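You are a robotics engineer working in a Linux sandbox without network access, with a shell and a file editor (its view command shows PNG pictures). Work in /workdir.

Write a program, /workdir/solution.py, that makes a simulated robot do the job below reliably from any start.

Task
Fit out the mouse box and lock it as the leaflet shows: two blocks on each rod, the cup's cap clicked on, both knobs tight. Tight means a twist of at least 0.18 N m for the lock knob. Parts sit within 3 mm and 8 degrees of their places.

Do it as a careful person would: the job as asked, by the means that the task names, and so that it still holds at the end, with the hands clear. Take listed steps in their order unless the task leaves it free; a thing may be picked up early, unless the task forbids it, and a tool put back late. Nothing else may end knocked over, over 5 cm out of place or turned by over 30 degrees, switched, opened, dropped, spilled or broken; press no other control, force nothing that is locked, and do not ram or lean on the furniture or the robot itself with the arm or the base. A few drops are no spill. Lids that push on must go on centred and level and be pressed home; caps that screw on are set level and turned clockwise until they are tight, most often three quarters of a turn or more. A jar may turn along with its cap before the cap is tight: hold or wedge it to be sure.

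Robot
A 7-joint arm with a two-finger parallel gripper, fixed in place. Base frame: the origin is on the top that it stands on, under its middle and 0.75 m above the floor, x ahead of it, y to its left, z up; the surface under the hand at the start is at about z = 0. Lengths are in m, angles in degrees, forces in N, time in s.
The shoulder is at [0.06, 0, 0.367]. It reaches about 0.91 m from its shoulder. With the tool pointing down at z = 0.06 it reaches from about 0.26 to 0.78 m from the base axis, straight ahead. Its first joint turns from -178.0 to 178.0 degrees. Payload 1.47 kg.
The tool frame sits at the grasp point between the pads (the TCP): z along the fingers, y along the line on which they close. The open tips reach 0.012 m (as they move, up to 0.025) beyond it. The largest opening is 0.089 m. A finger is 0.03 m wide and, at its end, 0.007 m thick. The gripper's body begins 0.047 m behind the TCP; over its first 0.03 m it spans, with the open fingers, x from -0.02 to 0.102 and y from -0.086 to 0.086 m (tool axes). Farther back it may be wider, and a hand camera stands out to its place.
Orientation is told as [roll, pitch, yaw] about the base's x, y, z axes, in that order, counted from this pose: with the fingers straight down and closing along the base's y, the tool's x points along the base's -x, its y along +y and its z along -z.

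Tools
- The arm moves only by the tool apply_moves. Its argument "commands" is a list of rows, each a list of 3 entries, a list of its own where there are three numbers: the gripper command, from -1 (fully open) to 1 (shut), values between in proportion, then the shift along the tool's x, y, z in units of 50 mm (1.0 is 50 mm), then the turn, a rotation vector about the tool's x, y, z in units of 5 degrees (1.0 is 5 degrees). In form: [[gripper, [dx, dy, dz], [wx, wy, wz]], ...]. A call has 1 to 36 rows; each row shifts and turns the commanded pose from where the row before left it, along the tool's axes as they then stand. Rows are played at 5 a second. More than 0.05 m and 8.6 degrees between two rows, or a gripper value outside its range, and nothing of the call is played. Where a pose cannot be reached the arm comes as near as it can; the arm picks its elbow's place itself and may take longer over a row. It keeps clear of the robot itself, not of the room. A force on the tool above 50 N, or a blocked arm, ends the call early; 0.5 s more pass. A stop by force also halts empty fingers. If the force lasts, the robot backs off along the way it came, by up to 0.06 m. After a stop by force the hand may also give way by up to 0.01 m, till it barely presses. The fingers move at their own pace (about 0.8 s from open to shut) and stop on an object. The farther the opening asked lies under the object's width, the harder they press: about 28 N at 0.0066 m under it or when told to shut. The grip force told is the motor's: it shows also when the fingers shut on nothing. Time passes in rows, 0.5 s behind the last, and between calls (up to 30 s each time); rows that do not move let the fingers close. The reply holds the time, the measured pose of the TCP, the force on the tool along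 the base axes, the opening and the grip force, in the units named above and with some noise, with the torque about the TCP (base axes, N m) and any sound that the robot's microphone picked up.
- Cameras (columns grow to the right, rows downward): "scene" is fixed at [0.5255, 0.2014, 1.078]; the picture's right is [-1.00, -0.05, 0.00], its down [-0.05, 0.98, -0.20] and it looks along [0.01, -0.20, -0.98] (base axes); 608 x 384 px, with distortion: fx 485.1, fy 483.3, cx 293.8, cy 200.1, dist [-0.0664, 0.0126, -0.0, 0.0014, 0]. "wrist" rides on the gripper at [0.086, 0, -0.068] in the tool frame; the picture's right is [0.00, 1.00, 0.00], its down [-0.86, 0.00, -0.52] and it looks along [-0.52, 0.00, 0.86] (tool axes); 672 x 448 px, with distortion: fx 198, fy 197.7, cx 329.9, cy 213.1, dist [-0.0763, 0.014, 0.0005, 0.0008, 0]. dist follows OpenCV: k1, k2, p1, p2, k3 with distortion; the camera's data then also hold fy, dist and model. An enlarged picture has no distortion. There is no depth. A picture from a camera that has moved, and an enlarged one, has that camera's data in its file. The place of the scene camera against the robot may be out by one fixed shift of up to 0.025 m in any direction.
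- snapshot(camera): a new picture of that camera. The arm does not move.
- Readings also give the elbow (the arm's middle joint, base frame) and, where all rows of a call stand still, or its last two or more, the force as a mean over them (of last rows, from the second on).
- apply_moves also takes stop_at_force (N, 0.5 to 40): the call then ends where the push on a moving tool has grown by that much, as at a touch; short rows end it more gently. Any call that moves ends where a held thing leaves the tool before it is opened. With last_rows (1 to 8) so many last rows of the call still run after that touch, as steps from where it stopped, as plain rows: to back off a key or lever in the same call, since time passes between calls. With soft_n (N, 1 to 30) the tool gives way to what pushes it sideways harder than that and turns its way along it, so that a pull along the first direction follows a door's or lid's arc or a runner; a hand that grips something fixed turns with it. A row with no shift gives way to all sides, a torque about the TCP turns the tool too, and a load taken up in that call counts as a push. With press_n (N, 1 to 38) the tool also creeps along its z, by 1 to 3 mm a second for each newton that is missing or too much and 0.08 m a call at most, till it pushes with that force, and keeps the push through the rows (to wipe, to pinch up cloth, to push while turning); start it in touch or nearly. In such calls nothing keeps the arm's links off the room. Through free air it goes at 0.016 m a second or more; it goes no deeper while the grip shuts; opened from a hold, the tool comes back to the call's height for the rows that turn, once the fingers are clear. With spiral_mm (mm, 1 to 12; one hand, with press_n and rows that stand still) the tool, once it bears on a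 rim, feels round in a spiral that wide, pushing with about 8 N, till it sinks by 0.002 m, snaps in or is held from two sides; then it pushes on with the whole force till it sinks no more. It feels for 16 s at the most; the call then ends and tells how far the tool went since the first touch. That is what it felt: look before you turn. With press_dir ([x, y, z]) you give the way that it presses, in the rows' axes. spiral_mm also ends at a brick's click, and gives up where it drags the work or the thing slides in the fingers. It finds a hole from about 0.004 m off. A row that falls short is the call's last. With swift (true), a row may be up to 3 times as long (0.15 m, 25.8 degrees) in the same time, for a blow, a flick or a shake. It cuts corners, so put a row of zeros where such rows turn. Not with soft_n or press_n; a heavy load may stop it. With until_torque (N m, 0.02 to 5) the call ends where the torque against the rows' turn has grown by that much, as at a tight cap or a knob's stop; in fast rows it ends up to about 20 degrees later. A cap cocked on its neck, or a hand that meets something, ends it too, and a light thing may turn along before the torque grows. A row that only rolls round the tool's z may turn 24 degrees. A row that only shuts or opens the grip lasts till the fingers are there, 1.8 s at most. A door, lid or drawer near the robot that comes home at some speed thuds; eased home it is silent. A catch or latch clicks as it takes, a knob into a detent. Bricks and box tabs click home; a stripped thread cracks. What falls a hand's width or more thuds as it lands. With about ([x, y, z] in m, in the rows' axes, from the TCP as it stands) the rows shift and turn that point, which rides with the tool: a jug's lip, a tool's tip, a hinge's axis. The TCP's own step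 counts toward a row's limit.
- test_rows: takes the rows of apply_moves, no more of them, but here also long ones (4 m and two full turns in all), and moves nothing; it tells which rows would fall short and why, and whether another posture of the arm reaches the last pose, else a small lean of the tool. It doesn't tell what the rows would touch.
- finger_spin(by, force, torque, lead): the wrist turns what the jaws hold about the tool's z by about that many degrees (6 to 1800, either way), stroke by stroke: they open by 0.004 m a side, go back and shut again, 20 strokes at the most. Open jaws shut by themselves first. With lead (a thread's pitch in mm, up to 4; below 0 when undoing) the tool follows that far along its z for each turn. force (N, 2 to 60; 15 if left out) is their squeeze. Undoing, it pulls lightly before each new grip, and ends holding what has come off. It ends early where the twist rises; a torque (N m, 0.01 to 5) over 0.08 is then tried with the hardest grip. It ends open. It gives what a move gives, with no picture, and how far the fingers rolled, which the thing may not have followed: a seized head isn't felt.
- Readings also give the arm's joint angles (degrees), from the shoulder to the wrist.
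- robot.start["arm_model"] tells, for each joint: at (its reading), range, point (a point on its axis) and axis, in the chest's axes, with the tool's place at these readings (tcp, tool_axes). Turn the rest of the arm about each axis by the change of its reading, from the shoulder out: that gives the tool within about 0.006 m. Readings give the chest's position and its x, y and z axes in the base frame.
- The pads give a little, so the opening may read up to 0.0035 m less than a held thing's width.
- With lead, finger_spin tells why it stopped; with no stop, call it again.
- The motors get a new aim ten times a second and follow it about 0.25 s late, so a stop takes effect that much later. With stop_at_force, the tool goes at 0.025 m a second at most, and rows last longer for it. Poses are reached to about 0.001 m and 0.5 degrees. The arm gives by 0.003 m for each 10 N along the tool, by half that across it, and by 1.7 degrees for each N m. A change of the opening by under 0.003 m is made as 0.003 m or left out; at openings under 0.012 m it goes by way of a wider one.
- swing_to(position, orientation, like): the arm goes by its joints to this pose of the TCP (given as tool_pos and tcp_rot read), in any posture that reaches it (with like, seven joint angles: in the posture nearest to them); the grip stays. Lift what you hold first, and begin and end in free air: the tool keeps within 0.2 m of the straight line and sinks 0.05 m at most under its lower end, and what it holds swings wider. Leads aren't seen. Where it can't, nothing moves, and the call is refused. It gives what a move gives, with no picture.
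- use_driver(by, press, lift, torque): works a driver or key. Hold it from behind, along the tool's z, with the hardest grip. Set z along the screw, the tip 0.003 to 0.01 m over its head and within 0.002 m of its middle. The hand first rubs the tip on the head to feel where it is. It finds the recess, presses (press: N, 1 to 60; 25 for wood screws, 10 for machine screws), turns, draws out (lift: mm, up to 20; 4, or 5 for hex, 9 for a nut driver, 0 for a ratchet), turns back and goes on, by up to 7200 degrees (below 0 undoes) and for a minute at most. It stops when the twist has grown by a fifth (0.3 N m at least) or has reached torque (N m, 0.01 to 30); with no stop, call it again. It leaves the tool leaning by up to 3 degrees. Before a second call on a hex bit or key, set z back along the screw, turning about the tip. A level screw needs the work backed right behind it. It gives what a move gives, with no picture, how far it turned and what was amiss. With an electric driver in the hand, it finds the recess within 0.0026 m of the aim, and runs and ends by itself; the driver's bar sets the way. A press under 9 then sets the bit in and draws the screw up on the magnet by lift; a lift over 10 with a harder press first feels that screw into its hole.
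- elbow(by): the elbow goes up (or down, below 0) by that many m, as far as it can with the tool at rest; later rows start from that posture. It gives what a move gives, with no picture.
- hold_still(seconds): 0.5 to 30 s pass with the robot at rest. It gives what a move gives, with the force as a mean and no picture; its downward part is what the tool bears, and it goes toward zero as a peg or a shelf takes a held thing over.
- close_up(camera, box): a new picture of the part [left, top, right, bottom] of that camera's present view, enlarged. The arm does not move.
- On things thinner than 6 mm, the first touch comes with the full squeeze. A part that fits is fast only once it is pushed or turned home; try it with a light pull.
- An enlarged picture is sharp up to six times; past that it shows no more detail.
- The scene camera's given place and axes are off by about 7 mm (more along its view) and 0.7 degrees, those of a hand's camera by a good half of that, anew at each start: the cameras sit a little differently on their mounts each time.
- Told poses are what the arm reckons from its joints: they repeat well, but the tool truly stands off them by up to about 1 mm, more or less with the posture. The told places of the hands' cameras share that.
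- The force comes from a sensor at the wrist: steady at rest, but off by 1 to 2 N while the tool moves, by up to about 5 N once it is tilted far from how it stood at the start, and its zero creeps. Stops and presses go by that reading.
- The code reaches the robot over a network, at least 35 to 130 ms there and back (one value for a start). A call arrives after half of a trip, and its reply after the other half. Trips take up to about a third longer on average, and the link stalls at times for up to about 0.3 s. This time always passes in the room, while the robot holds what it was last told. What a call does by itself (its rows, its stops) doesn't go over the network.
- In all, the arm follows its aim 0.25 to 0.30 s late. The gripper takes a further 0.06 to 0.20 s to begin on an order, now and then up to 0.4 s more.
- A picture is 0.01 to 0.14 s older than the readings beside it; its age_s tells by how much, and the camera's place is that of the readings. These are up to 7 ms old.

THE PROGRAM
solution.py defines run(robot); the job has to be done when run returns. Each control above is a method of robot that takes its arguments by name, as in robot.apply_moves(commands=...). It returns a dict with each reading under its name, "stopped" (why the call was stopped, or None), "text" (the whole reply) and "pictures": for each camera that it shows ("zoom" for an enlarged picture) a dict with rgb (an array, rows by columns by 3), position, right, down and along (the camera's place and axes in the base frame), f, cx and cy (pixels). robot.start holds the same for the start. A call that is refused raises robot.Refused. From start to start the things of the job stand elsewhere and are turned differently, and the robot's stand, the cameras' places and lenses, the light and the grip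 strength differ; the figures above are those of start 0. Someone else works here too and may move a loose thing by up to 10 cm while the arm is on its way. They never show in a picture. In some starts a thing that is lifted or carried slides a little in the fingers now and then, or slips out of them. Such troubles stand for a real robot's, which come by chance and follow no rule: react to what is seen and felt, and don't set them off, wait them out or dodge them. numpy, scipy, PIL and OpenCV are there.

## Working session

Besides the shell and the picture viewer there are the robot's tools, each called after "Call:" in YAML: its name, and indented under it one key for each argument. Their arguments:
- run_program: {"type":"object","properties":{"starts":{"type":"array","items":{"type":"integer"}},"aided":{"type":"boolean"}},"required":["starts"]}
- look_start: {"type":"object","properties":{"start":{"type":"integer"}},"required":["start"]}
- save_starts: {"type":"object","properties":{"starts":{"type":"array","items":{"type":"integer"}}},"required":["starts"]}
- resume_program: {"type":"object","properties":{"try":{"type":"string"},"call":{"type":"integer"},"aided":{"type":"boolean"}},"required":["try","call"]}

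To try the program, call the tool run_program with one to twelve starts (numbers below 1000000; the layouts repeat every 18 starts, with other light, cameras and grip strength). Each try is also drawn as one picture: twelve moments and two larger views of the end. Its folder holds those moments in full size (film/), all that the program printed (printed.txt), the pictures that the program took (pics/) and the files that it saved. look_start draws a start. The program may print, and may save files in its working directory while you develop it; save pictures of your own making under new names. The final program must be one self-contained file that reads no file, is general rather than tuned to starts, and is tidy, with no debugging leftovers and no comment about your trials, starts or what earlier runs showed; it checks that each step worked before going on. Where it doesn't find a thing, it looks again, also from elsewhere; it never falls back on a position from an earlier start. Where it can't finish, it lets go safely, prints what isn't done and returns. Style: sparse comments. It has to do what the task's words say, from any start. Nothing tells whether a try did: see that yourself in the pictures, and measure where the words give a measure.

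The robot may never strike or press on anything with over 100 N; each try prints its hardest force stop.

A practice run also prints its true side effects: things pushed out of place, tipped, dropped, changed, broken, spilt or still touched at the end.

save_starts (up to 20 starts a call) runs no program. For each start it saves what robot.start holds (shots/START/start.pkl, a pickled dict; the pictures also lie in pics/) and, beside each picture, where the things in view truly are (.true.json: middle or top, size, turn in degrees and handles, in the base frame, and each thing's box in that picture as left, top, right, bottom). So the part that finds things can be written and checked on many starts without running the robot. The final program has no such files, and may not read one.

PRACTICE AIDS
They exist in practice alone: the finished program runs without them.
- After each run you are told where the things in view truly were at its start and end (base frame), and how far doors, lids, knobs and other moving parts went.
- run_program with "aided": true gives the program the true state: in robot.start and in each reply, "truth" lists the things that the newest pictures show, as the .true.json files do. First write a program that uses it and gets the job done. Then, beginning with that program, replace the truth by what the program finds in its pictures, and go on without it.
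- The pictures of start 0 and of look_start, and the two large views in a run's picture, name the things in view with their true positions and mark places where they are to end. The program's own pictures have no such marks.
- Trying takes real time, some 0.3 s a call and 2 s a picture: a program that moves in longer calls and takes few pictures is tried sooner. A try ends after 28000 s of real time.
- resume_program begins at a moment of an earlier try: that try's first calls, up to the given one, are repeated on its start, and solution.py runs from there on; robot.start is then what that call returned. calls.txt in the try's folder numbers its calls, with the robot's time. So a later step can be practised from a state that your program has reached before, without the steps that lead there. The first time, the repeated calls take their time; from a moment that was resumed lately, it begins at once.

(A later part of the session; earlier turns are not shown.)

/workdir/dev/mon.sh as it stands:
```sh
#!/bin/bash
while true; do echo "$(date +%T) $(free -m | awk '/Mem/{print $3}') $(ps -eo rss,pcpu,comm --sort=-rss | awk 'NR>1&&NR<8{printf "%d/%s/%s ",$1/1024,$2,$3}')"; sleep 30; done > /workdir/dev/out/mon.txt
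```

```bash
cd /workdir && sed -n 321,610p dev/src/60_job.py; cat dev/trace.py
```

```text
            if np.linalg.norm(part.at - before[:3, 3]) < 0.008 and angle(plan.pick.tool[:3, 2], pick.tool[:3, 2]) < 20:
                break
        pick, width = plan.pick, plan.grip.width
        above = moved(pick.tool, 0.02 * way_out(pick.tool))
        arm.opening = pick.opening
        hover = moved(above, 0.025 * UP)
        if np.linalg.norm(turn_vector(hover[:3, :3].T @ arm.tool[:3, :3])) > 12:
            self.go(hover)
        arm.settle(hover)
        arm.follow(line(hover, above, 0.005) + line(above, pick.tool, 0.003), stop_at_force=8)
        short = arm.tool[2, 3] - pick.tool[2, 3]
        if short < 0.003:
            if arm.reading['stopped']:
                arm.shift(0.0012 * UP)
            arm.grip(0)
            self.held, self.width = part, width
            self.in_hand = Body(kind, inverse(arm.tool) @ part.pose)
            if -0.0036 < arm.gap - width < 0.002 and self.look_in_hand(arm.look(part.at, kind.size.max() / 2 + 0.02, part), False):
                arm.shift(0.016 * (part.axis if kind in (ROD, BAFFLE) and part.tilt < 35 else UP), 0.005)
                self.check_hold()
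                return plan
            self.held, self.in_hand = None, None
            arm.grip(pick.opening)
        arm.follow(line(arm.tool, above, 0.01) + [hover])
        self.lose(part, 'was not between the fingers')

    def look_in_hand(self, view, may_have_slid):
        """Measures the held part, which shifts as the fingers close and may slide later; tells whether it was made out."""
        part, relief, side = self.held, self.relief(), view.tool[:3, 1]
        part.pose = view.tool @ self.in_hand.pose
        if len(contours(part, view, relief)[0]) < 20:
            return True
        sight, pads = unit(across(part.at - view.eye, side)), apply(view.tool, 0.015 * UP)
        axes, trials = np.c_[sight, side, np.cross(sight, side)], [(0, part.pose)]
        if may_have_slid:
            slides = grid(range(-12, 13, 4), [0], range(-12, 13, 3)) @ axes.T
            if part.kind is ROD:  # too thin for its size to tell its distance
                slides = np.outer(range(-14, 14, 2), way_out(view.tool))
            trials += [(0.06 + 0.002 * abs(slide[2]) + 0.008 * apart(slide, 0), moved(part.pose, slide * MM))
                       for slide in slides if np.linalg.norm(slide) < 14.5]
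            trials += [(0.28, rigid(turn(by * side), pads) @ moved(part.pose, -pads)) for by in (-14, -7, 7, 14)]
        best = -1, part.pose
        for doubt, pose in sorted(trials, key=lambda trial: trial[0]):
            if best[0] < 0.95 - doubt:
                view.held = Body(part.kind, pose)
                shift = (0.3 if part.kind is ROD else 1.5 if doubt else 0.7, 1, 1)
                tilt = (0.5, 1, 1.5) if doubt or not may_have_slid else 0.3
                quality = fit(view.held, [view], relief, axes * shift, view.tool[:3, :3] * tilt, (2, 1.5, 1, 0.5)) - doubt
                best = max(best, (quality, view.held.pose), key=lambda result: result[0])
        view.held = part
        if best[0] < 0.65 * part.kind.sure:
            return False
        part.pose, self.in_hand.pose = best[1], inverse(view.tool) @ best[1]
        return True

    def deliver(self, plan):
        """Carries the held part to the plan's seat, sets it in and lets go."""
        arm, part, seat = self.arm, self.held, plan.seat
        place = plan.goal.stand(plan.grip)
        lie = max(plan.goal.poses, key=lambda pose: (pose * (place.tool @ self.in_hand.pose))[:3, :3].sum())
        anchor = self.anchor(seat)
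        lie = inverse(anchor.pose) @ lie

        def goal():
            return anchor.pose @ lie @ inverse(self.in_hand.pose)

        for spiral in (4, 5, 7, 7):
            self.go(moved(goal(), (seat.entry + HOVER) * UP))
            view = arm.look(apply(arm.tool, self.in_hand.at) - 0.01 * UP, part.kind.size.max() / 2 + 0.035, part)
            if not self.look_in_hand(view, True) and seat.entry:
                raise Trouble(f'the {part.kind.name} cannot be made out in the hand')
            if anchor is self.box and part.kind not in (LID, KNOB):
                self.track_box(view)
            if apart(goal()[:3, 3], arm.tool[:3, 3]) < 0.015:
                mouth = self.mouth(seat, view, apply(goal(), self.in_hand.at))
                if self.set_down(seat, moved(goal(), mouth * (seat.guide is not ROD)), mouth * (seat.guide is ROD), spiral):
                    break
                arm.shift(max(0.0, goal()[2, 3] + seat.entry + HOVER - arm.tool[2, 3]) * UP, 0.01)
                self.check_hold()
        else:
            raise Trouble(f'the {part.kind.name} does not go in')
        self.let_go(place.opening)
        if not seat.entry:
            self.lose(part, 'was set down to be gripped anew')
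        pose = anchor.pose @ lie
        self.confirm(part, moved(pose, np.clip(part.at[2] - pose[2, 3], seat.proud / 2, seat.proud) * UP))

    def mouth(self, seat, view, centre):
        """How far the top of the seat's guide lies off the seat's middle."""
        guide = next((body for body in self.parts + self.fixtures if body.kind is seat.guide and apart(body.at, centre) < 0.01), None)
        if guide is None:
            return np.zeros(3)
        if guide.kind in (STUD, CUP, ROD_HOLDER):
            trial = Body(guide.kind, guide.pose)
            if fit(trial, [view], self.relief(guide), (1.5, 1.5, 0.3), 0.1, (2, 1, 0.6)) > 0.5:
                guide.pose = trial.pose
        return (guide.top - centre) * [1, 1, 0]

    def set_down(self, seat, goal, offset, spiral):
        """Lowers the held part by feel, entering with an offset; tells whether it went in."""
        arm, force = self.arm, 5 if seat.kind is ROD else 7
        above, entry, engaged = (moved(goal, offset + (seat.entry + height) * UP) for height in (0.016, 0.003, -0.004))
        deepest = moved(goal, -0.005 * UP)
        arm.settle(above, 0.01)
        self.check_hold()
        arm.follow(line(above, entry, 0.004) + line(entry, engaged, 0.002) + line(engaged, deepest, 0.003), stop_at_force=force)
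        allowed = max(seat.proud + 0.0027, 0.35 * seat.entry) if seat.entry else 0.03
        early, gained, searched = arm.tool[2, 3] - goal[2, 3] - seat.entry, 1.0, False
        for _ in range(7):
            self.check_hold()
            height = arm.tool[2, 3] - goal[2, 3]
            if height <= allowed or searched and gained < 0.7 * MM:
                break
            if gained < 0.7 * MM:
                arm.follow([arm.tool] * 3, press_n=force + 3, spiral_mm=spiral, press_dir=(-arm.tool[2, :3]).tolist())
                searched = True
            else:
                arm.shift(-(height + 0.005) * UP, 0.002, stop_at_force=force)
            gained = height - (arm.tool[2, 3] - goal[2, 3])
        if arm.tool[2, 3] - goal[2, 3] <= allowed:
            return True
        if seat.kind is ROD and 0.002 < abs(early) < 0.012:  # the height of the touch tells how far it is from the camera
            sight = unit(self.in_hand.at - arm.camera[:3, 3])
            self.in_hand.pose = moved(self.in_hand.pose, sight * early / max(-arm.tool[2, :3] @ sight, 0.5))
        return False

    def let_go(self, opening):
        arm = self.arm
        self.held.pose = arm.tool @ self.in_hand.pose
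        self.held, self.in_hand = None, None
        arm.grip(opening)
        clear = moved(arm.tool, 0.02 * way_out(arm.tool))
        arm.follow(line(arm.tool, clear, 0.01) + line(clear, moved(clear, 0.035 * UP), 0.02))

    def confirm(self, part, pose):
        """Checks by sight that a part sits in a pose."""
        arm, kind, at = self.arm, part.kind, pose[:3, 3]
        half, anchor = kind.size.max() / 2 + 0.035, self.anchor(part)
        part.pose, pose = pose, inverse(anchor.pose) @ pose
        if arm.tool[2, 3] > 0.125:
            arm.grip(FULL_GAP)
        normal = part.pose[:3, 1] * np.sign(part.pose[:3, 1] @ (self.box.at + 0.2 * EY - at))
        for direction in (-UP - 0.45 * normal, 0.45 * normal - UP) if kind is BAFFLE else (None, self.slant(at, 0, 15)):
            view = arm.look(at, half) if direction is None else self.view(at, max(0.18, 2 * half), half, direction)
            if anchor is self.box and kind not in (LID, KNOB):
                self.track_box(view)
            part.pose = anchor.pose @ pose
            if self.refit(part, view, 2) > kind.sure and apart(part.at, apply(anchor.pose, pose[:3, 3])) < 0.003:
                return
        self.lose(part, 'is not where it was put')

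    def fill(self, seat):
        loose = self.loose(seat.kind)
        if not loose:
            raise Lost(f'no {seat.kind.name} is in sight', seat.kind, seat.at)
        part = min(loose, key=lambda part: self.plan(part, seat).cost - 30 * self.on_box(part) + apart(part.at, seat.at))
        self.deliver(self.fetch(part, seat))

    def press(self, part, seat, forces):
        """Sets the closed fingertips on a part with each of some forces; tells whether it clicked, and notes its height."""
        arm, heard = self.arm, False
        below = [other for other in self.parts if apart(other.at, part.at) < 0.01]
        tool = self.stand_over(np.r_[part.at[:2], seat.at[2] + part.kind.size[2] / 2], 0, below)
        self.go(moved(tool, 0.04 * UP))
        arm.grip(0)
        arm.settle(moved(tool, (seat.proud + 0.006) * UP))
        for force in forces:
            arm.shift(tool[:3, 3] - (0.004 + 0.0004 * force) * UP - arm.tool[:3, 3], 0.002 if force > 5 else 0.001, stop_at_force=force)
            heard |= 'snap' in arm.reading['text'] or 'click' in arm.reading['text']
            proud = arm.tool[2, 3] - tool[2, 3]
            arm.shift(0.006 * UP)
        arm.shift(0.05 * UP)
        part.pose = moved(part.pose, (seat.at[2] + proud - part.at[2]) * UP)
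        return heard

    def click_on(self, cap, seat):
        heard = self.press(cap, seat, (30, 3))
        self.confirm(cap, cap.pose)
        if not heard and cap.at[2] - seat.at[2] > 0.0005:
            raise Trouble('the cap did not click on')

    def tighten(self, knob, seat):
        arm = self.arm
        tool = self.stand_over(knob.top - 0.01 * UP, KNOB.size[0], [knob])
        arm.opening = KNOB.size[0] + 0.012
        self.go(moved(tool, 0.03 * UP))
        arm.settle(moved(tool, 0.02 * UP))
        arm.shift(-0.02 * UP, 0.004, stop_at_force=8)
        for _ in range(5):
            arm.reading = self.robot.finger_spin(by=1080, force=15, torque=TIGHT, lead=1.0)
            if arm.reading['stopped']:
                break
        tight = 'twist' in (arm.reading['stopped'] or '')
        arm.grip(KNOB.size[0] + 0.012)
        arm.shift(0.03 * UP)
        self.press(knob, seat, (3,))
        if not tight or knob.at[2] - seat.at[2] > 0.002:
            self.confirm(knob, knob.pose)
            raise Trouble('the knob is not tight')

    def check_inside(self):
        """A last look at what the lid will hide."""
        view = self.view(apply(self.box.pose, 0.06 * UP), 0.2, 0.09)
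        self.track_box(view)
        for part in [part for part in self.parts if self.on_box(part) and part.kind in (BAFFLE, BLOCK, CAP)]:
            covered = any(other.kind is BLOCK and apart(other.at, part.at) < 0.01 and other.at[2] > part.at[2] for other in self.parts)
            if not covered and self.refit(Body(part.kind, part.pose), view, 2) < 0.45:
                self.confirm(part, part.pose)
        self.checked = True

    def open_seats(self):
        return [seat for seat in self.seats() if not self.sitter(seat) or seat.proud and self.sitter(seat) not in self.driven]

    def step(self, seat):
        part = self.sitter(seat)
        if part:
            (self.click_on if part.kind is CAP else self.tighten)(part, seat)
            self.driven.add(part)
        elif seat.kind is LID and not self.checked:
            self.check_inside()
        else:
            self.fill(seat)

    def put_down(self):
        """Sets whatever the hand holds in a holder or on a free spot, or failing that on what lies below."""
        part, relief = self.held, self.relief()
        grip = Grip(inverse(self.in_hand.pose), self.width, 0.0, 0)
        goals = [(detour, stop, Approach(self.arm, part.kind, stop.pose, relief, grip.hand[None, :3, :3], stop.any_heading))
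                 for detour, stop in self.stops(part, relief)]
        detour, stop, goal = min(goals, key=lambda goal: goal[0] + goal[2].stand(grip).cost)
        try:
            if goal.stand(grip).tool is not None:
                return self.deliver(Plan(detour, part, grip, stop, None, goal))
            self.go(moved(self.arm.tool, (stop.at - apply(self.arm.tool, self.in_hand.at)) * [1, 1, 0]))
        except Lost:
            raise
        except Trouble as trouble:
            print(trouble)
        self.arm.shift(-self.arm.tool[2, 3] * UP, 0.004, stop_at_force=5)
        self.check_hold()
        self.let_go(min(self.width + 0.012, FULL_GAP))
        self.lose(part, 'was put down')

    def recover(self, trouble):
        """Empties the hand and finds what has been lost; tells whether the job can go on."""
        lost = None
        for _ in range(4):
            print(trouble)
            lost = trouble if isinstance(trouble, Lost) else lost
            try:
                if self.held:
                    self.put_down()
                elif lost:
                    self.hunt(lost.kind, lost.near)
                return True
            except Missing as missing:
                print(missing)
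                return False
            except Trouble as another:
                trouble = another
        return False

    def work(self):
        self.find_box()
        self.survey()
        fewest, steps = len(self.seats()) + 1, 0
        while (seats := self.open_seats()) and steps < 9:
            fewest, steps = min(fewest, len(seats)), 1 if len(seats) < fewest else steps + 1
            try:
                self.step(seats[0])
            except Trouble as trouble:
                if not self.recover(trouble):
                    return


def run(robot):
    job = Job(robot)
    try:
        job.work()
    except (Trouble, robot.Refused) as trouble:
        job.recover(trouble)
    job.arm.shift(max(0.0, 0.25 - job.arm.tool[2, 3]) * UP, 0.03)
    job.arm.grip(FULL_GAP)
    left = [seat.kind.name for seat in job.open_seats()]
    print('Not done: ' + ', '.join(left) if left else 'The box is fitted out and locked.')


# ======== development tracer (not part of the final program)
import resource, pickle, time, traceback, builtins
np.set_printoptions(precision=1, suppress=True, linewidth=200)
_NAMES = {'baffle': 'baffle', 'rod': 'bait rod', 'block': 'bait block', 'cup': 'lure cup', 'cap': 'vented cap', 'knob': 'lock knob', 'lid': 'box lid'}
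class _T: n = 0; truth = None; job = None; views = []; f = None; depth = 0; t0 = 0; notes = []; drop = None; carries = 0; cap = 900
def _log(*a):
    builtins.print('%3d %4.0f' % (_T.n, time.process_time()), ' ' * _T.depth, *a, file=_T.f, flush=True)
def print(*a):
    _log('PRINT', *a); builtins.print('[%d]' % _T.n, *a)
class _Proxy:
    def __init__(s, r): s._r = r; s.start = r.start; s.Refused = r.Refused
    def __getattr__(s, n):
        fn = getattr(s._r, n)
        def call(**k):
            if _T.n > _T.cap: raise RuntimeError('call cap')
            r = _inject(fn, n, k) if n == 'apply_moves' and _T.drop else fn(**k); _T.n += 1
            if n == 'close_up' and r.get('truth') is not None: t = r['truth']; _T.truth = t['things'] if isinstance(t, dict) else t
            if n == 'test_rows':
                if 'would fall short' in r: _log('test_rows', r['text'][:200].replace('\n', ' '))
            elif n != 'close_up':
                ex = [x for x in r['text'].split('\n') if x.split(':')[0] not in ('clock', 'tool_pos', 'tcp_rot', 'contact_force', 'torque', 'finger_gap', 'finger_force', 'joint angles', 'elbow', 'chest position', 'chest axes', "joints allow a turn about the tool's z of")]
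                p = apply(_T.job.arm.base, r['tool_pos']) * 1e3
                _log('.', n[:5], len(k.get('commands', [])), {a: b for a, b in k.items() if a not in ('commands', 'press_dir')} or '', p, 'F', r['contact_force'], 'gap %.1f' % (r['finger_gap'] * 1e3), 'J', np.round(r['joint angles']).astype(int).tolist(), 'el %.2f' % r['elbow'][2], ex or '')
            return r
        return call
def _inject(fn, n, k): return fn(**k)
def _err(b):
    if not _T.truth or b.kind.name not in _NAMES: return ''
    B = _T.job.arm.base; c = [(apply(B, t['centre']) - (0.010 * UP if b.kind is LID else 0), t) for t in _T.truth if t['name'] == _NAMES[b.kind.name]]
    if not c: return 'truth none'
    p, t = min(c, key=lambda c: np.linalg.norm(c[0] - b.at)); return 'err %s tilt %s' % ((b.at - p) * 1e3, t.get('tilt'))
def _b(b): return '%s %s tilt %.1f %s' % (b.kind.name, b.at * 1e3, b.tilt, _err(b))
def _wrap(cls, name, before=None, after=None):
    fn = getattr(cls, name)
    def w(s, *a, **k):
        if before: _log(name, before(s, *a, **k)); _T.depth += 1
        try: r = fn(s, *a, **k)
        finally: _T.depth -= bool(before)
        if after: _log(name, '->', after(s, r, *a, **k))
        return r
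    setattr(cls, name, w)
def _look(s, v, *a, **k):
    j = _T.job
    _T.views.append(dict(n=_T.n, base=s.base.copy(), mount=s.mount.copy(), tool=v.tool, gap=v.gap, truth=_T.truth, box=j.box.pose, caller=[f.name for f in traceback.extract_stack()[-9:] if f.name not in ('w', '_look', '<lambda>')],
                         parts=[(b.kind.name, b.pose.copy(), b is j.held) for b in j.parts + j.fixtures], in_hand=j.in_hand.pose.copy() if j.in_hand else None))
    pickle.dump(_T.views, open('views.pkl', 'wb')); return 'pic %d f %.0f' % (_T.n, v.f)
_wrap(Arm, 'look', None, _look)
_wrap(Job, 'survey_box', lambda s, r: r[:3, 3], lambda s, r, *a: '%s base %s yaw %.2f tilt %s mount %s %s' % (r, inverse(s.arm.base)[:3, 3] * 1e3, -turn_vector(s.arm.base[:3, :3])[2], turn_vector(s.box.pose[:3, :3]) * 10, s.arm.mount[:3, 3] * 1e3, turn_vector(s.arm.mount[:3, :3])))
_wrap(Job, 'track_box', None, lambda s, r, v: '%s %.2f q %.2f' % (s.box.at * 1e3, turn_vector(s.box.pose[:3, :3])[2], match(s.box, [v], s.relief())))
_wrap(Search, 'best', None, lambda s, r, R, at, up, c: '%s %s n=%d ' % (s.kind.name, 'standing' if up else 'fallen', len(at)) + '; '.join('%.2f %s t%.0f' % (q, (b.at * 1e3).round(), b.tilt) for q, b in r[:6]))
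_wrap(Job, 'press', None, lambda s, r, b, seat, f: '%s proud %.1f' % (r, (b.at[2] - seat.at[2]) * 1e3))
_wrap(Job, 'verify', None, lambda s, r, b: r)
_wrap(Job, 'note', None, lambda s, r, b: _b(b))
_wrap(Job, 'refit', None, lambda s, r, b, *a: '%.2f %s' % (r, _b(b)))
_wrap(Job, 'look_in_hand', None, lambda s, r, v, j: '%s %.2f hand %s axis %s %s' % (r, match(s.held, [v], s.relief()), s.in_hand.at * 1e3, s.in_hand.pose[:3, 2] * 57.3, _b(s.held)))
_wrap(Job, 'reachable', None, lambda s, p, *a: 'cost %.1f to %s w %.0f in hand %s lean %.0f open %.0f/%.0f' % (p.cost, p.seat.at * 1e3, p.grip.width * 1e3, inverse(p.grip.hand)[:3, 3] * 1e3, angle(p.pick.tool[:3, 2], -UP), p.pick.opening * 1e3, p.goal.stand(p.grip).opening * 1e3))
_wrap(Job, 'mouth', None, lambda s, r, *a: r * 1e3)
_wrap(Job, 'set_down', lambda s, seat, g, o, sp: g[:3, 3] * 1e3, lambda s, r, seat, g, o, sp: '%s off %s' % (r, (s.arm.tool[:3, 3] - g[:3, 3]) * 1e3))
for _n in ('fetch', 'confirm', 'click_on', 'tighten'): _wrap(Job, _n, lambda s, b, *a: _b(b))
_wrap(Job, 'deliver', lambda s, p: p.part.kind.name)
_wrap(Job, 'hunt', lambda s, k, p: (k.name, p * 1e3), lambda s, r, k, p: _b(s.parts[-1]))
_wrap(Job, 'inspect', lambda s, k, p, r: (k.name, p * 1e3, r), lambda s, r, *a: r and _b(r))
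for _n in ('survey', 'check_inside', 'put_down'): _wrap(Job, _n, lambda s: '')
_init = Job.__init__
def _new(s, robot): _T.job = s; _init(s, robot)
Job.__init__ = _new
_run = run
def run(robot):
    _T.f = open('log.txt', 'w')
    try: _run(_Proxy(robot))
    except Exception: _log(traceback.format_exc()); builtins.print(traceback.format_exc()[-700:])
    builtins.print('calls', _T.n, 'pics', len(_T.views), 'cpu %.0f' % time.process_time(), 'rss', resource.getrusage(resource.RUSAGE_SELF).ru_maxrss // 1024)
```

```bash
cd /workdir && cat dev/rv.py dev/lg.sh dev/ed.py dev/build.sh; pkill -f mon.sh; W=190 dev/lg.sh 016_start27 1 60
```

```text
import sys; sys.path.insert(0,'/workdir/dev')
from lib import *; import pic,pickle,glob,time
np.set_printoptions(precision=2,suppress=True,linewidth=170)
KINDS={k.name:k for k in (BAFFLE,ROD,BLOCK,CUP,CAP,KNOB,LID,STUD,ROD_HOLDER,BAFFLE_HOLDER)}
NAMES={'baffle':BAFFLE,'bait rod':ROD,'bait block':BLOCK,'lure cup':CUP,'vented cap':CAP,'lock knob':KNOB,'box lid':LID}
class Run:
    def __init__(s,d):
        s.d=d if d.startswith('/') else '/workdir/runs/'+d; s.V={v['n']:v for v in pickle.load(open(s.d+'/views.pkl','rb'))}
        fs=[f for f in sorted(glob.glob(s.d+'/pics/*_zoom.png'),key=lambda f:int(f.split('/')[-1].split('_')[0]))]; fs=fs[1:1+len(s.V)]
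        for v,f in zip(s.V.values(),fs): v['file']=f
        s._bare=None
    def view(s,n):
        m=s.V[n]; v=View(pic.load(m['file']),m['base'],m['mount'],m['tool'],m['gap']); return v
    def bodies(s,n): return [Body(KINDS[k],p.copy()) for k,p,h in s.V[n]['parts'] if not h]
    def held(s,n):
        m=s.V[n]; return next((Body(KINDS[k],m['tool']@m['in_hand']) for k,p,h in m['parts'] if h),None)
    def bare(s,n):
        if s._bare is None: s._bare=Relief.bare(list(s.V.values())[-1]['base'])
        return s._bare
    def relief(s,n,bodies=None): return s.bare(n).plus([Body(BOX,s.V[n]['box']).cloud]+[b.cloud for b in (s.bodies(n) if bodies is None else bodies)])
    def truth(s,n,kind=None):
        m=s.V[n]; return [(NAMES[t['name']],apply(m['base'],t['centre'])-(.01*UP if t['name']=='box lid' else 0),t) for t in m['truth'] or [] if t['name'] in NAMES and kind in (None,NAMES[t['name']])]
    def by(s,name): return [n for n,v in s.V.items() if name in v['caller'][-2:]]
def draw(v,bodies=(),relief=None,gam=.7,sc=1):
    im=cv2.resize((255*(v.rgb[:,:,::-1]/255.)**gam).astype(np.uint8),None,fx=sc,fy=sc,interpolation=cv2.INTER_CUBIC)
    for b in bodies:
        if b.kind.marks is None: continue
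        P,_,rim=contours(b,v,relief or Relief(np.zeros(Relief.SHAPE,np.float32)-1))
        for u,r in zip(v.project(P),rim): cv2.circle(im,tuple(np.round((u+.5)*sc-.5).astype(int).tolist()),1,(255,0,255) if r else (0,255,255),-1)
    return im
def hits(v,b,rel,sc=2,w=300,h=900,gam=.7):
    im=draw(v,sc=sc,gam=gam); P,_,rim=contours(b,v,rel); Q,N,c=trace(b,v,rel,MM); ok=abs((N*(Q-v.eye)).sum(1))<max(.4*MM,1/v.scale(b.at))
    for pts,col in ((P,(0,0,255)),(Q[ok],(0,255,0))):
        for u in v.project(pts): cv2.circle(im,tuple(np.round((u+.5)*sc-.5).astype(int).tolist()),2,col,-1)
    u=(v.project(b.hull).max(0)+v.project(b.hull).min(0))/2*sc; im=np.pad(im,((900,900),(900,900),(0,0)))
    return im[int(u[1])+900-h//2:int(u[1])+900+h//2,int(u[0])+900-w//2:int(u[0])+900+w//2]
def sheet(ims,cols=3,w=560,out='/workdir/dev/out/a.png',labels=None):
    h=int(w*ims[0].shape[0]/ims[0].shape[1]); ims=[cv2.resize(i,(w,h),interpolation=cv2.INTER_AREA) for i in ims]
    for i,l in zip(ims,labels or []): cv2.putText(i,str(l),(5,20),0,.6,(0,255,0),2)
    ims+=[ims[0]*0]*(-len(ims)%cols); cv2.imwrite(out,np.vstack([np.hstack(ims[i:i+cols]) for i in range(0,len(ims),cols)]))
if __name__=='__main__':
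    r=Run(sys.argv[1]); ns=[int(a) for a in sys.argv[2:] if a.isdigit()]
    sheet([draw(r.view(n),(r.bodies(n)+[b for b in [r.held(n)] if b])*('plain' not in sys.argv)) for n in ns],min(3,len(ns)),labels=ns)
#!/bin/bash
# lg.sh run from to [all]
f=/workdir/runs/$1/log.txt; [ -f $f ] || f=$(ls -d /workdir/runs/$1*/log.txt | head -1)
awk -v a=$2 -v b=$3 '$1>=a && $1<=b' $f | grep -v "look ->" | grep -v "standing n=0" | if [ -z "$4" ]; then grep -v " \. appl.* el 0.[0-9]* $" | grep -v "mean force"; else cat; fi | sed 's/; the commanded pose.*//; s/the force on the tool changed by as much as was asked/F/' | cut -c1-${W:-210}
def sub(f,a,b,n=1):
    import glob
    p=glob.glob('/workdir/dev/src/'+f+'*')[0] if f[0].isdigit() else '/workdir/dev/'+f
    s=open(p).read(); assert s.count(a)>=1,(f,a); assert n!=1 or s.count(a)==1,(f,a,s.count(a)); open(p,'w').write(s.replace(a,b))
def method(f,name,new):
    """replaces def name(...) up to the next def/class/section at the same or lower indent"""
    import glob,re
    p=glob.glob('/workdir/dev/src/'+f+'*')[0]; s=open(p).read()
    m=list(re.finditer(r'^( *)def %s\('%name,s,re.M)); assert len(m)==1,(name,len(m)); m=m[0]; ind=len(m.group(1))
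    e=re.compile(r'\n\n+(?= {0,%d}[^ \n])'%ind).search(s,m.end()); e=e.start() if e else len(s.rstrip())
    open(p,'w').write(s[:m.start()]+new.strip('\n')+s[e:] if new.strip() else s[:m.start()].rstrip('\n')+s[e:])
#!/bin/bash
cd /workdir; cat dev/src/*.py > dev/lib.py
if [ "$1" = final ]; then cp dev/lib.py solution.py; else cat dev/lib.py dev/trace.py $(for f in "$@"; do echo dev/$f.py; done) > solution.py; fi
python -c "import ast;ast.parse(open('solution.py').read())"
  4    0  survey_box [0.5 0.3 0. ]
 10    0   . elbow 0 {'by': 0.03287928905302662} [  0.3   0.1 174.8] F [0.2, -0.3, 0.3] gap 88.8 J [68, 28, -24, 111, -24, 51, 117] el 0.60 
 15    1   . elbow 0 {'by': 0.09755593900841131} [  0.3   0.1 175.5] F [0.0, 0.1, 0.0] gap 88.8 J [0, 29, 28, 111, 22, 50, -115] el 0.60 
 18    2  survey_box -> True base [495.8 303.2   0.1] yaw 44.86 tilt [ 0.8  0.3 -0. ] mount [ 5.1 -2.3  1.2] [0.3 0.6 0.4]
 18    2  survey 
 39    2   . elbow 0 {'by': 0.07831120600570218} [-305.7  200.9  221.2] F [0.2, 0.2, 0.2] gap 88.8 J [67, -35, 17, 166, -6, 54, 115] el 0.64 
 43    2   best -> lid standing n=19560 0.53 [289.  53.   7.] t0; 0.52 [289.  53.   7.] t0
 43    3   best -> lid standing n=22320 0.60 [289.  54.   7.] t0; 0.59 [289.  54.   7.] t0
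 43    3   best -> lid standing n=6360 0.48 [204.  61.   7.] t0; 0.48 [204.  61.   7.] t0
 43    3   best -> lid standing n=6120 
 43    3   best -> lid standing n=7320 
 43    3   best -> lid standing n=17880 0.07 [-284.    9.    7.] t0; 0.06 [-284.    9.    7.] t0
 46    3   refit -> 0.83 lid [288.8  53.9   6.6] tilt 0.1 err [-0.3 -1.  -0.3] tilt 0
 46    3   verify -> True
 46    3   note -> lid [288.8  53.9   6.6] tilt 0.1 err [-0.3 -1.  -0.3] tilt 0
 46    3   best -> baffle standing n=13350 0.48 [ 61. 151.  29.] t0; 0.48 [ 61. 151.  29.] t0; 0.47 [ 61. 151.  29.] t0
 46    3   best -> baffle standing n=12180 0.49 [-62. 150.  29.] t0; 0.48 [-62. 150.  29.] t0; 0.17 [-24. 149.  30.] t0
 49    3   refit -> 0.46 baffle [ 61.3 150.7  29.3] tilt 0.2 err [-0.6 -0.5 -0.6] tilt 0
 49    3   verify -> False
 52    3   refit -> 0.59 baffle [-62.9 150.   29.3] tilt 0.1 err [-0.3 -0.9 -0.6] tilt 0
 52    3   verify -> True
 52    3   note -> baffle [-62.9 150.   29.3] tilt 0.1 err [-0.3 -0.9 -0.6] tilt 0
 52    4   best -> block standing n=1048 0.76 [-245.    1.   13.] t0; 0.75 [-245.    1.   13.] t0; 0.74 [-245.    1.   13.] t0; 0.67 [-179.  -27.   13.] t0; 0.67 [-179.  -27.   13.] t0
 52    4   best -> block standing n=687 0.65 [-189.  195.   13.] t0; 0.65 [-189.  195.   13.] t0; 0.65 [-189.  195.   13.] t0; 0.64 [-189.  195.   13.] t0; 0.64 [-189.  195.   13.] t0
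 52    4   best -> block standing n=1384 0.81 [-248.   52.   13.] t0; 0.79 [-248.   52.   13.] t0; 0.62 [-189.  196.   13.] t0; 0.62 [-189.  196.   13.] t0; 0.06 [-250.   10.   13.] t0
 52    4   best -> block standing n=1795 0.67 [-247.   52.   13.] t0; 0.67 [-247.   52.   13.] t0; 0.65 [-179.  -26.   13.] t0; 0.64 [-179.  -26.   13.] t0; 0.64 [-244.    1.   13.] t0
 52    4   note -> block [-248.1   51.6   13. ] tilt 0.0 err [-1.2 -0.5  0.1] tilt 0
 52    4   note -> block [-178.8  -26.8   13. ] tilt 0.0 err [-0.  -1.4  0.1] tilt 0
 52    4   note -> block [-188.6  195.3   13. ] tilt 0.0 err [-0.  -2.   0.1] tilt 0
 52    4   note -> block [-245.1    0.8   13. ] tilt 0.0 err [-1.2 -0.4  0.1] tilt 0
 52    4   best -> cap standing n=256 0.36 [-256.  140.   10.] t0; 0.34 [-256.  140.   10.] t0
 52    4   best -> cap standing n=786 0.88 [-261.  140.   10.] t0; 0.87 [-261.  140.   10.] t0
 52    4   best -> cap standing n=102 0.31 [-262.  134.   10.] t0
 52    4   note -> cap [-260.8  139.6   10. ] tilt 0.0 err [-0.3 -0.9  0.1] tilt 0
 52    4   best -> knob standing n=499 0.87 [-311.   52.   14.] t0; 0.86 [-311.   52.   14.] t0; 0.86 [-311.   52.   14.] t0
 52    4   best -> knob standing n=1097 0.78 [-336.  -34.   14.] t0; 0.72 [-310.   52.   13.] t0; 0.71 [-310.   52.   13.] t0
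 52    4   note -> knob [-311.    51.6   13.5] tilt 0.0 err [-1.2 -1.2 -0.4] tilt 0
 52    4   note -> knob [-336.2  -34.4   13.5] tilt 0.0 err [ 0.2 -0.8 -0.4] tilt 0
 52    4   best -> cup standing n=2557 0.19 [ 325. -102.   18.] t0; 0.16 [ 305. -101.   18.] t0
 52    4   best -> cup standing n=2629 0.10 [203.  93.  18.] t0; 0.07 [199.  37.  18.] t0
 52    4   best -> cup standing n=7977 0.35 [ 86. 146.  18.] t0; 0.22 [ 82. 119.  18.] t0
 52    5   best -> cup standing n=4273 0.16 [224. -91.  18.] t0; 0.15 [225. -91.  18.] t0
 52    5   best -> cup standing n=4795 0.18 [-186.   90.   18.] t0; 0.16 [-170. -100.   18.] t0
 52    5   best -> cup standing n=7245 0.81 [-192.  107.   18.] t0; 0.80 [-192.  107.   18.] t0
 52    5   best -> cup standing n=4813 0.88 [-192.  108.   18.] t0; 0.88 [-192.  108.   18.] t0
 52    5   best -> cup standing n=6044 0.42 [-200.   96.   18.] t0; 0.17 [-333. -105.   18.] t0
 55    5   refit -> 0.96 cup [-191.4  107.7   18. ] tilt 0.0 err [-0.2 -0.5  0.1] tilt 0
 55    5   verify -> True
 55    5   note -> cup [-191.4  107.7   18. ] tilt 0.0 err [-0.2 -0.5  0.1] tilt 0
 55    5   best -> rod holder standing n=3618 0.16 [326. -91.  12.] t0; 0.15 [312. -89.  12.] t0; 0.15 [ 168. -112.   12.] t0
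 55    5   best -> rod holder standing n=3251 0.14 [207.  33.  13.] t0; 0.13 [211.  90.  12.] t0
 55    5   best -> rod holder standing n=9008 0.40 [ 80. 144.  12.] t0; 0.38 [ 48. 144.  12.] t0; 0.23 [ 67. 140.  12.] t0
 55    5   best -> rod holder standing n=5782 0.29 [ -29. -115.   13.] t0; 0.27 [115. -92.  13.] t0; 0.05 [115.  88.  12.] t0
 55    5   best -> rod holder standing n=6295 0.56 [-185.  -76.   13.] t0; 0.50 [-240.  -75.   12.] t0; 0.00 [-117.   88.   12.] t0
 55    5   best -> rod holder standing n=8020 0.39 [  8. 203.  12.] t0; 0.31 [ 21. 143.  13.] t0; 0.30 [ 21. 143.  13.] t0
 55    5   best -> rod holder standing n=5940 0.23 [-342.   26.   12.] t0; 0.22 [-342.   33.   13.] t0; 0.19 [-343.    4.   13.] t0
 55    5   best -> rod holder standing n=8092 0.49 [-185.  -75.   13.] t0; 0.38 [-241.  -74.   12.] t0; 0.16 [-193.   72.   13.] t0
 58    5   refit -> 0.65 rod holder [-185.1  -75.2   12.4] tilt 0.0 
 58    5   refit -> 0.66 rod [-185.3  -74.9   28.9] tilt 0.8 err [-0.3 -0.6 -0. ] tilt 0
 58    5   verify -> True
 58    5   note -> rod holder [-185.1  -75.2   12.4] tilt 0.0 
```

```bash
cd /workdir && W=170 dev/lg.sh 016_start27 58 130 | grep -v "best -> rod holder" | head -70; python dev/rv.py 016_start27 27 30 49 52 58 61 plain
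```

```text
 58    5   refit -> 0.65 rod holder [-185.1  -75.2   12.4] tilt 0.0 
 58    5   refit -> 0.66 rod [-185.3  -74.9   28.9] tilt 0.8 err [-0.3 -0.6 -0. ] tilt 0
 58    5   verify -> True
 58    5   note -> rod holder [-185.1  -75.2   12.4] tilt 0.0 
 61    5   refit -> 0.69 rod holder [-240.2  -75.5   12.4] tilt 0.0 
 61    5   refit -> 0.70 rod [-240.6  -75.2   28.9] tilt 1.1 err [-0.4 -0.8 -0. ] tilt 0
 61    5   verify -> True
 61    5   note -> rod holder [-240.2  -75.5   12.4] tilt 0.0 
 61    6  fetch baffle [-62.9 150.   29.3] tilt 0.1 err [-0.3 -0.9 -0.6] tilt 0
 62    6   reachable -> cost 0.0 to [64.8 11.9 55.5] w 4 in hand [ 0.   0.  31.1] lean 0 open 16/16
 64    6   refit -> 0.94 baffle [-62.6 150.3  29.2] tilt 0.1 err [-0.1 -0.6 -0.8] tilt 0
 65    6   reachable -> cost 0.0 to [64.8 11.9 55.5] w 4 in hand [ 0.   0.  31.1] lean 0 open 16/16
 71    6   look_in_hand -> True 0.70 hand [-0.8  1.1 30.6] axis [ -0.2  -0.4 -57.3] baffle [-62.7 149.6  29.3] tilt 0.2 err [-0.2 -1.3 -0.6] tilt 1
 72    6  deliver baffle
 74    6   look_in_hand -> True 0.85 hand [ 0.3  1.1 29.3] axis [ -0.1  -0.9 -57.3] baffle [ 65.6  11.7 129. ] tilt 0.6 err [ 0.6 -0.9  1.1] tilt 0
 74    6   track_box -> [-0.   0.4  0. ] -0.03 q 0.76
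 74    6   mouth -> [0. 0. 0.]
 74    6   set_down [64.6 12.9 84.8]
 78    6    . apply 25 {'stop_at_force': 7} [65.1 12.9 85.7] F [0.2, 0.1, 0.8] gap 3.9 J [29, 44, 10, 97, -9, 40, -3] el 0.54 ["stopped in row 25: F
 78    6   set_down -> True off [0.5 0.1 0.9]
 80    6   confirm baffle [65.4 12.3 56.4] tilt 0.1 err [  0.4  -0.3 -71.5] tilt 0
 84    6    track_box -> [ 0.2  0.3 -0.3] -0.06 q 0.71
 84    6    refit -> 0.67 baffle [65.4 12.1 55.5] tilt 0.4 err [ 0.4 -1.9 -0.4] tilt 1
 84    6  PRINT no baffle is in sight
 84    6  hunt ('baffle', array([-64.6,  12.3,  55.3]))
 87    6   best -> baffle fallen n=0 
 87    6   inspect ('baffle', array([-64.6,  12.3,  40.8]), 0.06)
 96    6    . elbow 0 {'by': 0.04903608559537864} [-85.1  -9.3 168.8] F [0.2, 0.4, -0.1] gap 88.8 J [-9, 15, 41, 132, -15, 38, -47] el 0.64 
 97    7    best -> baffle fallen n=8000 
 97    7   inspect -> None
100    7   best -> baffle fallen n=0 
103    7   best -> baffle fallen n=12240 0.29 [ 42. 151.  19.] t24; 0.26 [ 38. 150.  45.] t43; 0.22 [ 32. 148.  42.] t89; 0.22 [ 24. 150.  41.] t21; 0.21 [ 29. 148.  52.]
106    7   best -> baffle fallen n=0 
109    8   best -> baffle fallen n=91830 0.89 [ 61. 151.  38.] t56; 0.86 [ 56. 152.  22.] t21; 0.85 [ 60. 152.  22.] t5; 0.73 [ 76. 151.  42.] t86; 0.71 [ 57. 151.  47.] 
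109    8   inspect ('baffle', array([ 60.8, 151.1,  38.4]), 0.03)
118    9    best -> baffle fallen n=63210 0.71 [ 62. 151.  28.] t3; 0.71 [ 62. 151.  28.] t3; 0.36 [ 67. 151.  26.] t30; 0.31 [ 67. 151.  33.] t28; 0.28 [ 58. 151.  34.] 
118    9   inspect -> baffle [ 61.8 151.4  28.3] tilt 2.7 err [-0.1  0.2 -1.6] tilt 0
118    9  hunt -> baffle [ 61.8 151.4  28.3] tilt 2.7 err [-0.1  0.2 -1.6] tilt 0
118    9  fetch baffle [ 61.8 151.4  28.3] tilt 2.7 err [-0.1  0.2 -1.6] tilt 0
119    9   reachable -> cost 0.1 to [-64.6  12.3  55.3] w 4 in hand [ 0.   0.  31.1] lean 3 open 16/16
121    9   refit -> 0.47 baffle [ 60.6 151.5  28.4] tilt 2.7 err [-1.3  0.3 -1.5] tilt 0
121    9  PRINT the baffle is not where it was
121    9  hunt ('baffle', array([ 60.6, 151.5,  28.4]))
124   10   best -> baffle fallen n=91950 0.91 [ 63. 151.  31.] t11; 0.81 [ 65. 150.  52.] t60; 0.72 [ 55. 150.  51.] t66; 0.69 [ 73. 150.  50.] t86; 0.64 [ 55. 151.  41.]
124   10   inspect ('baffle', array([ 62.8, 150.6,  30.5]), 0.03)
```

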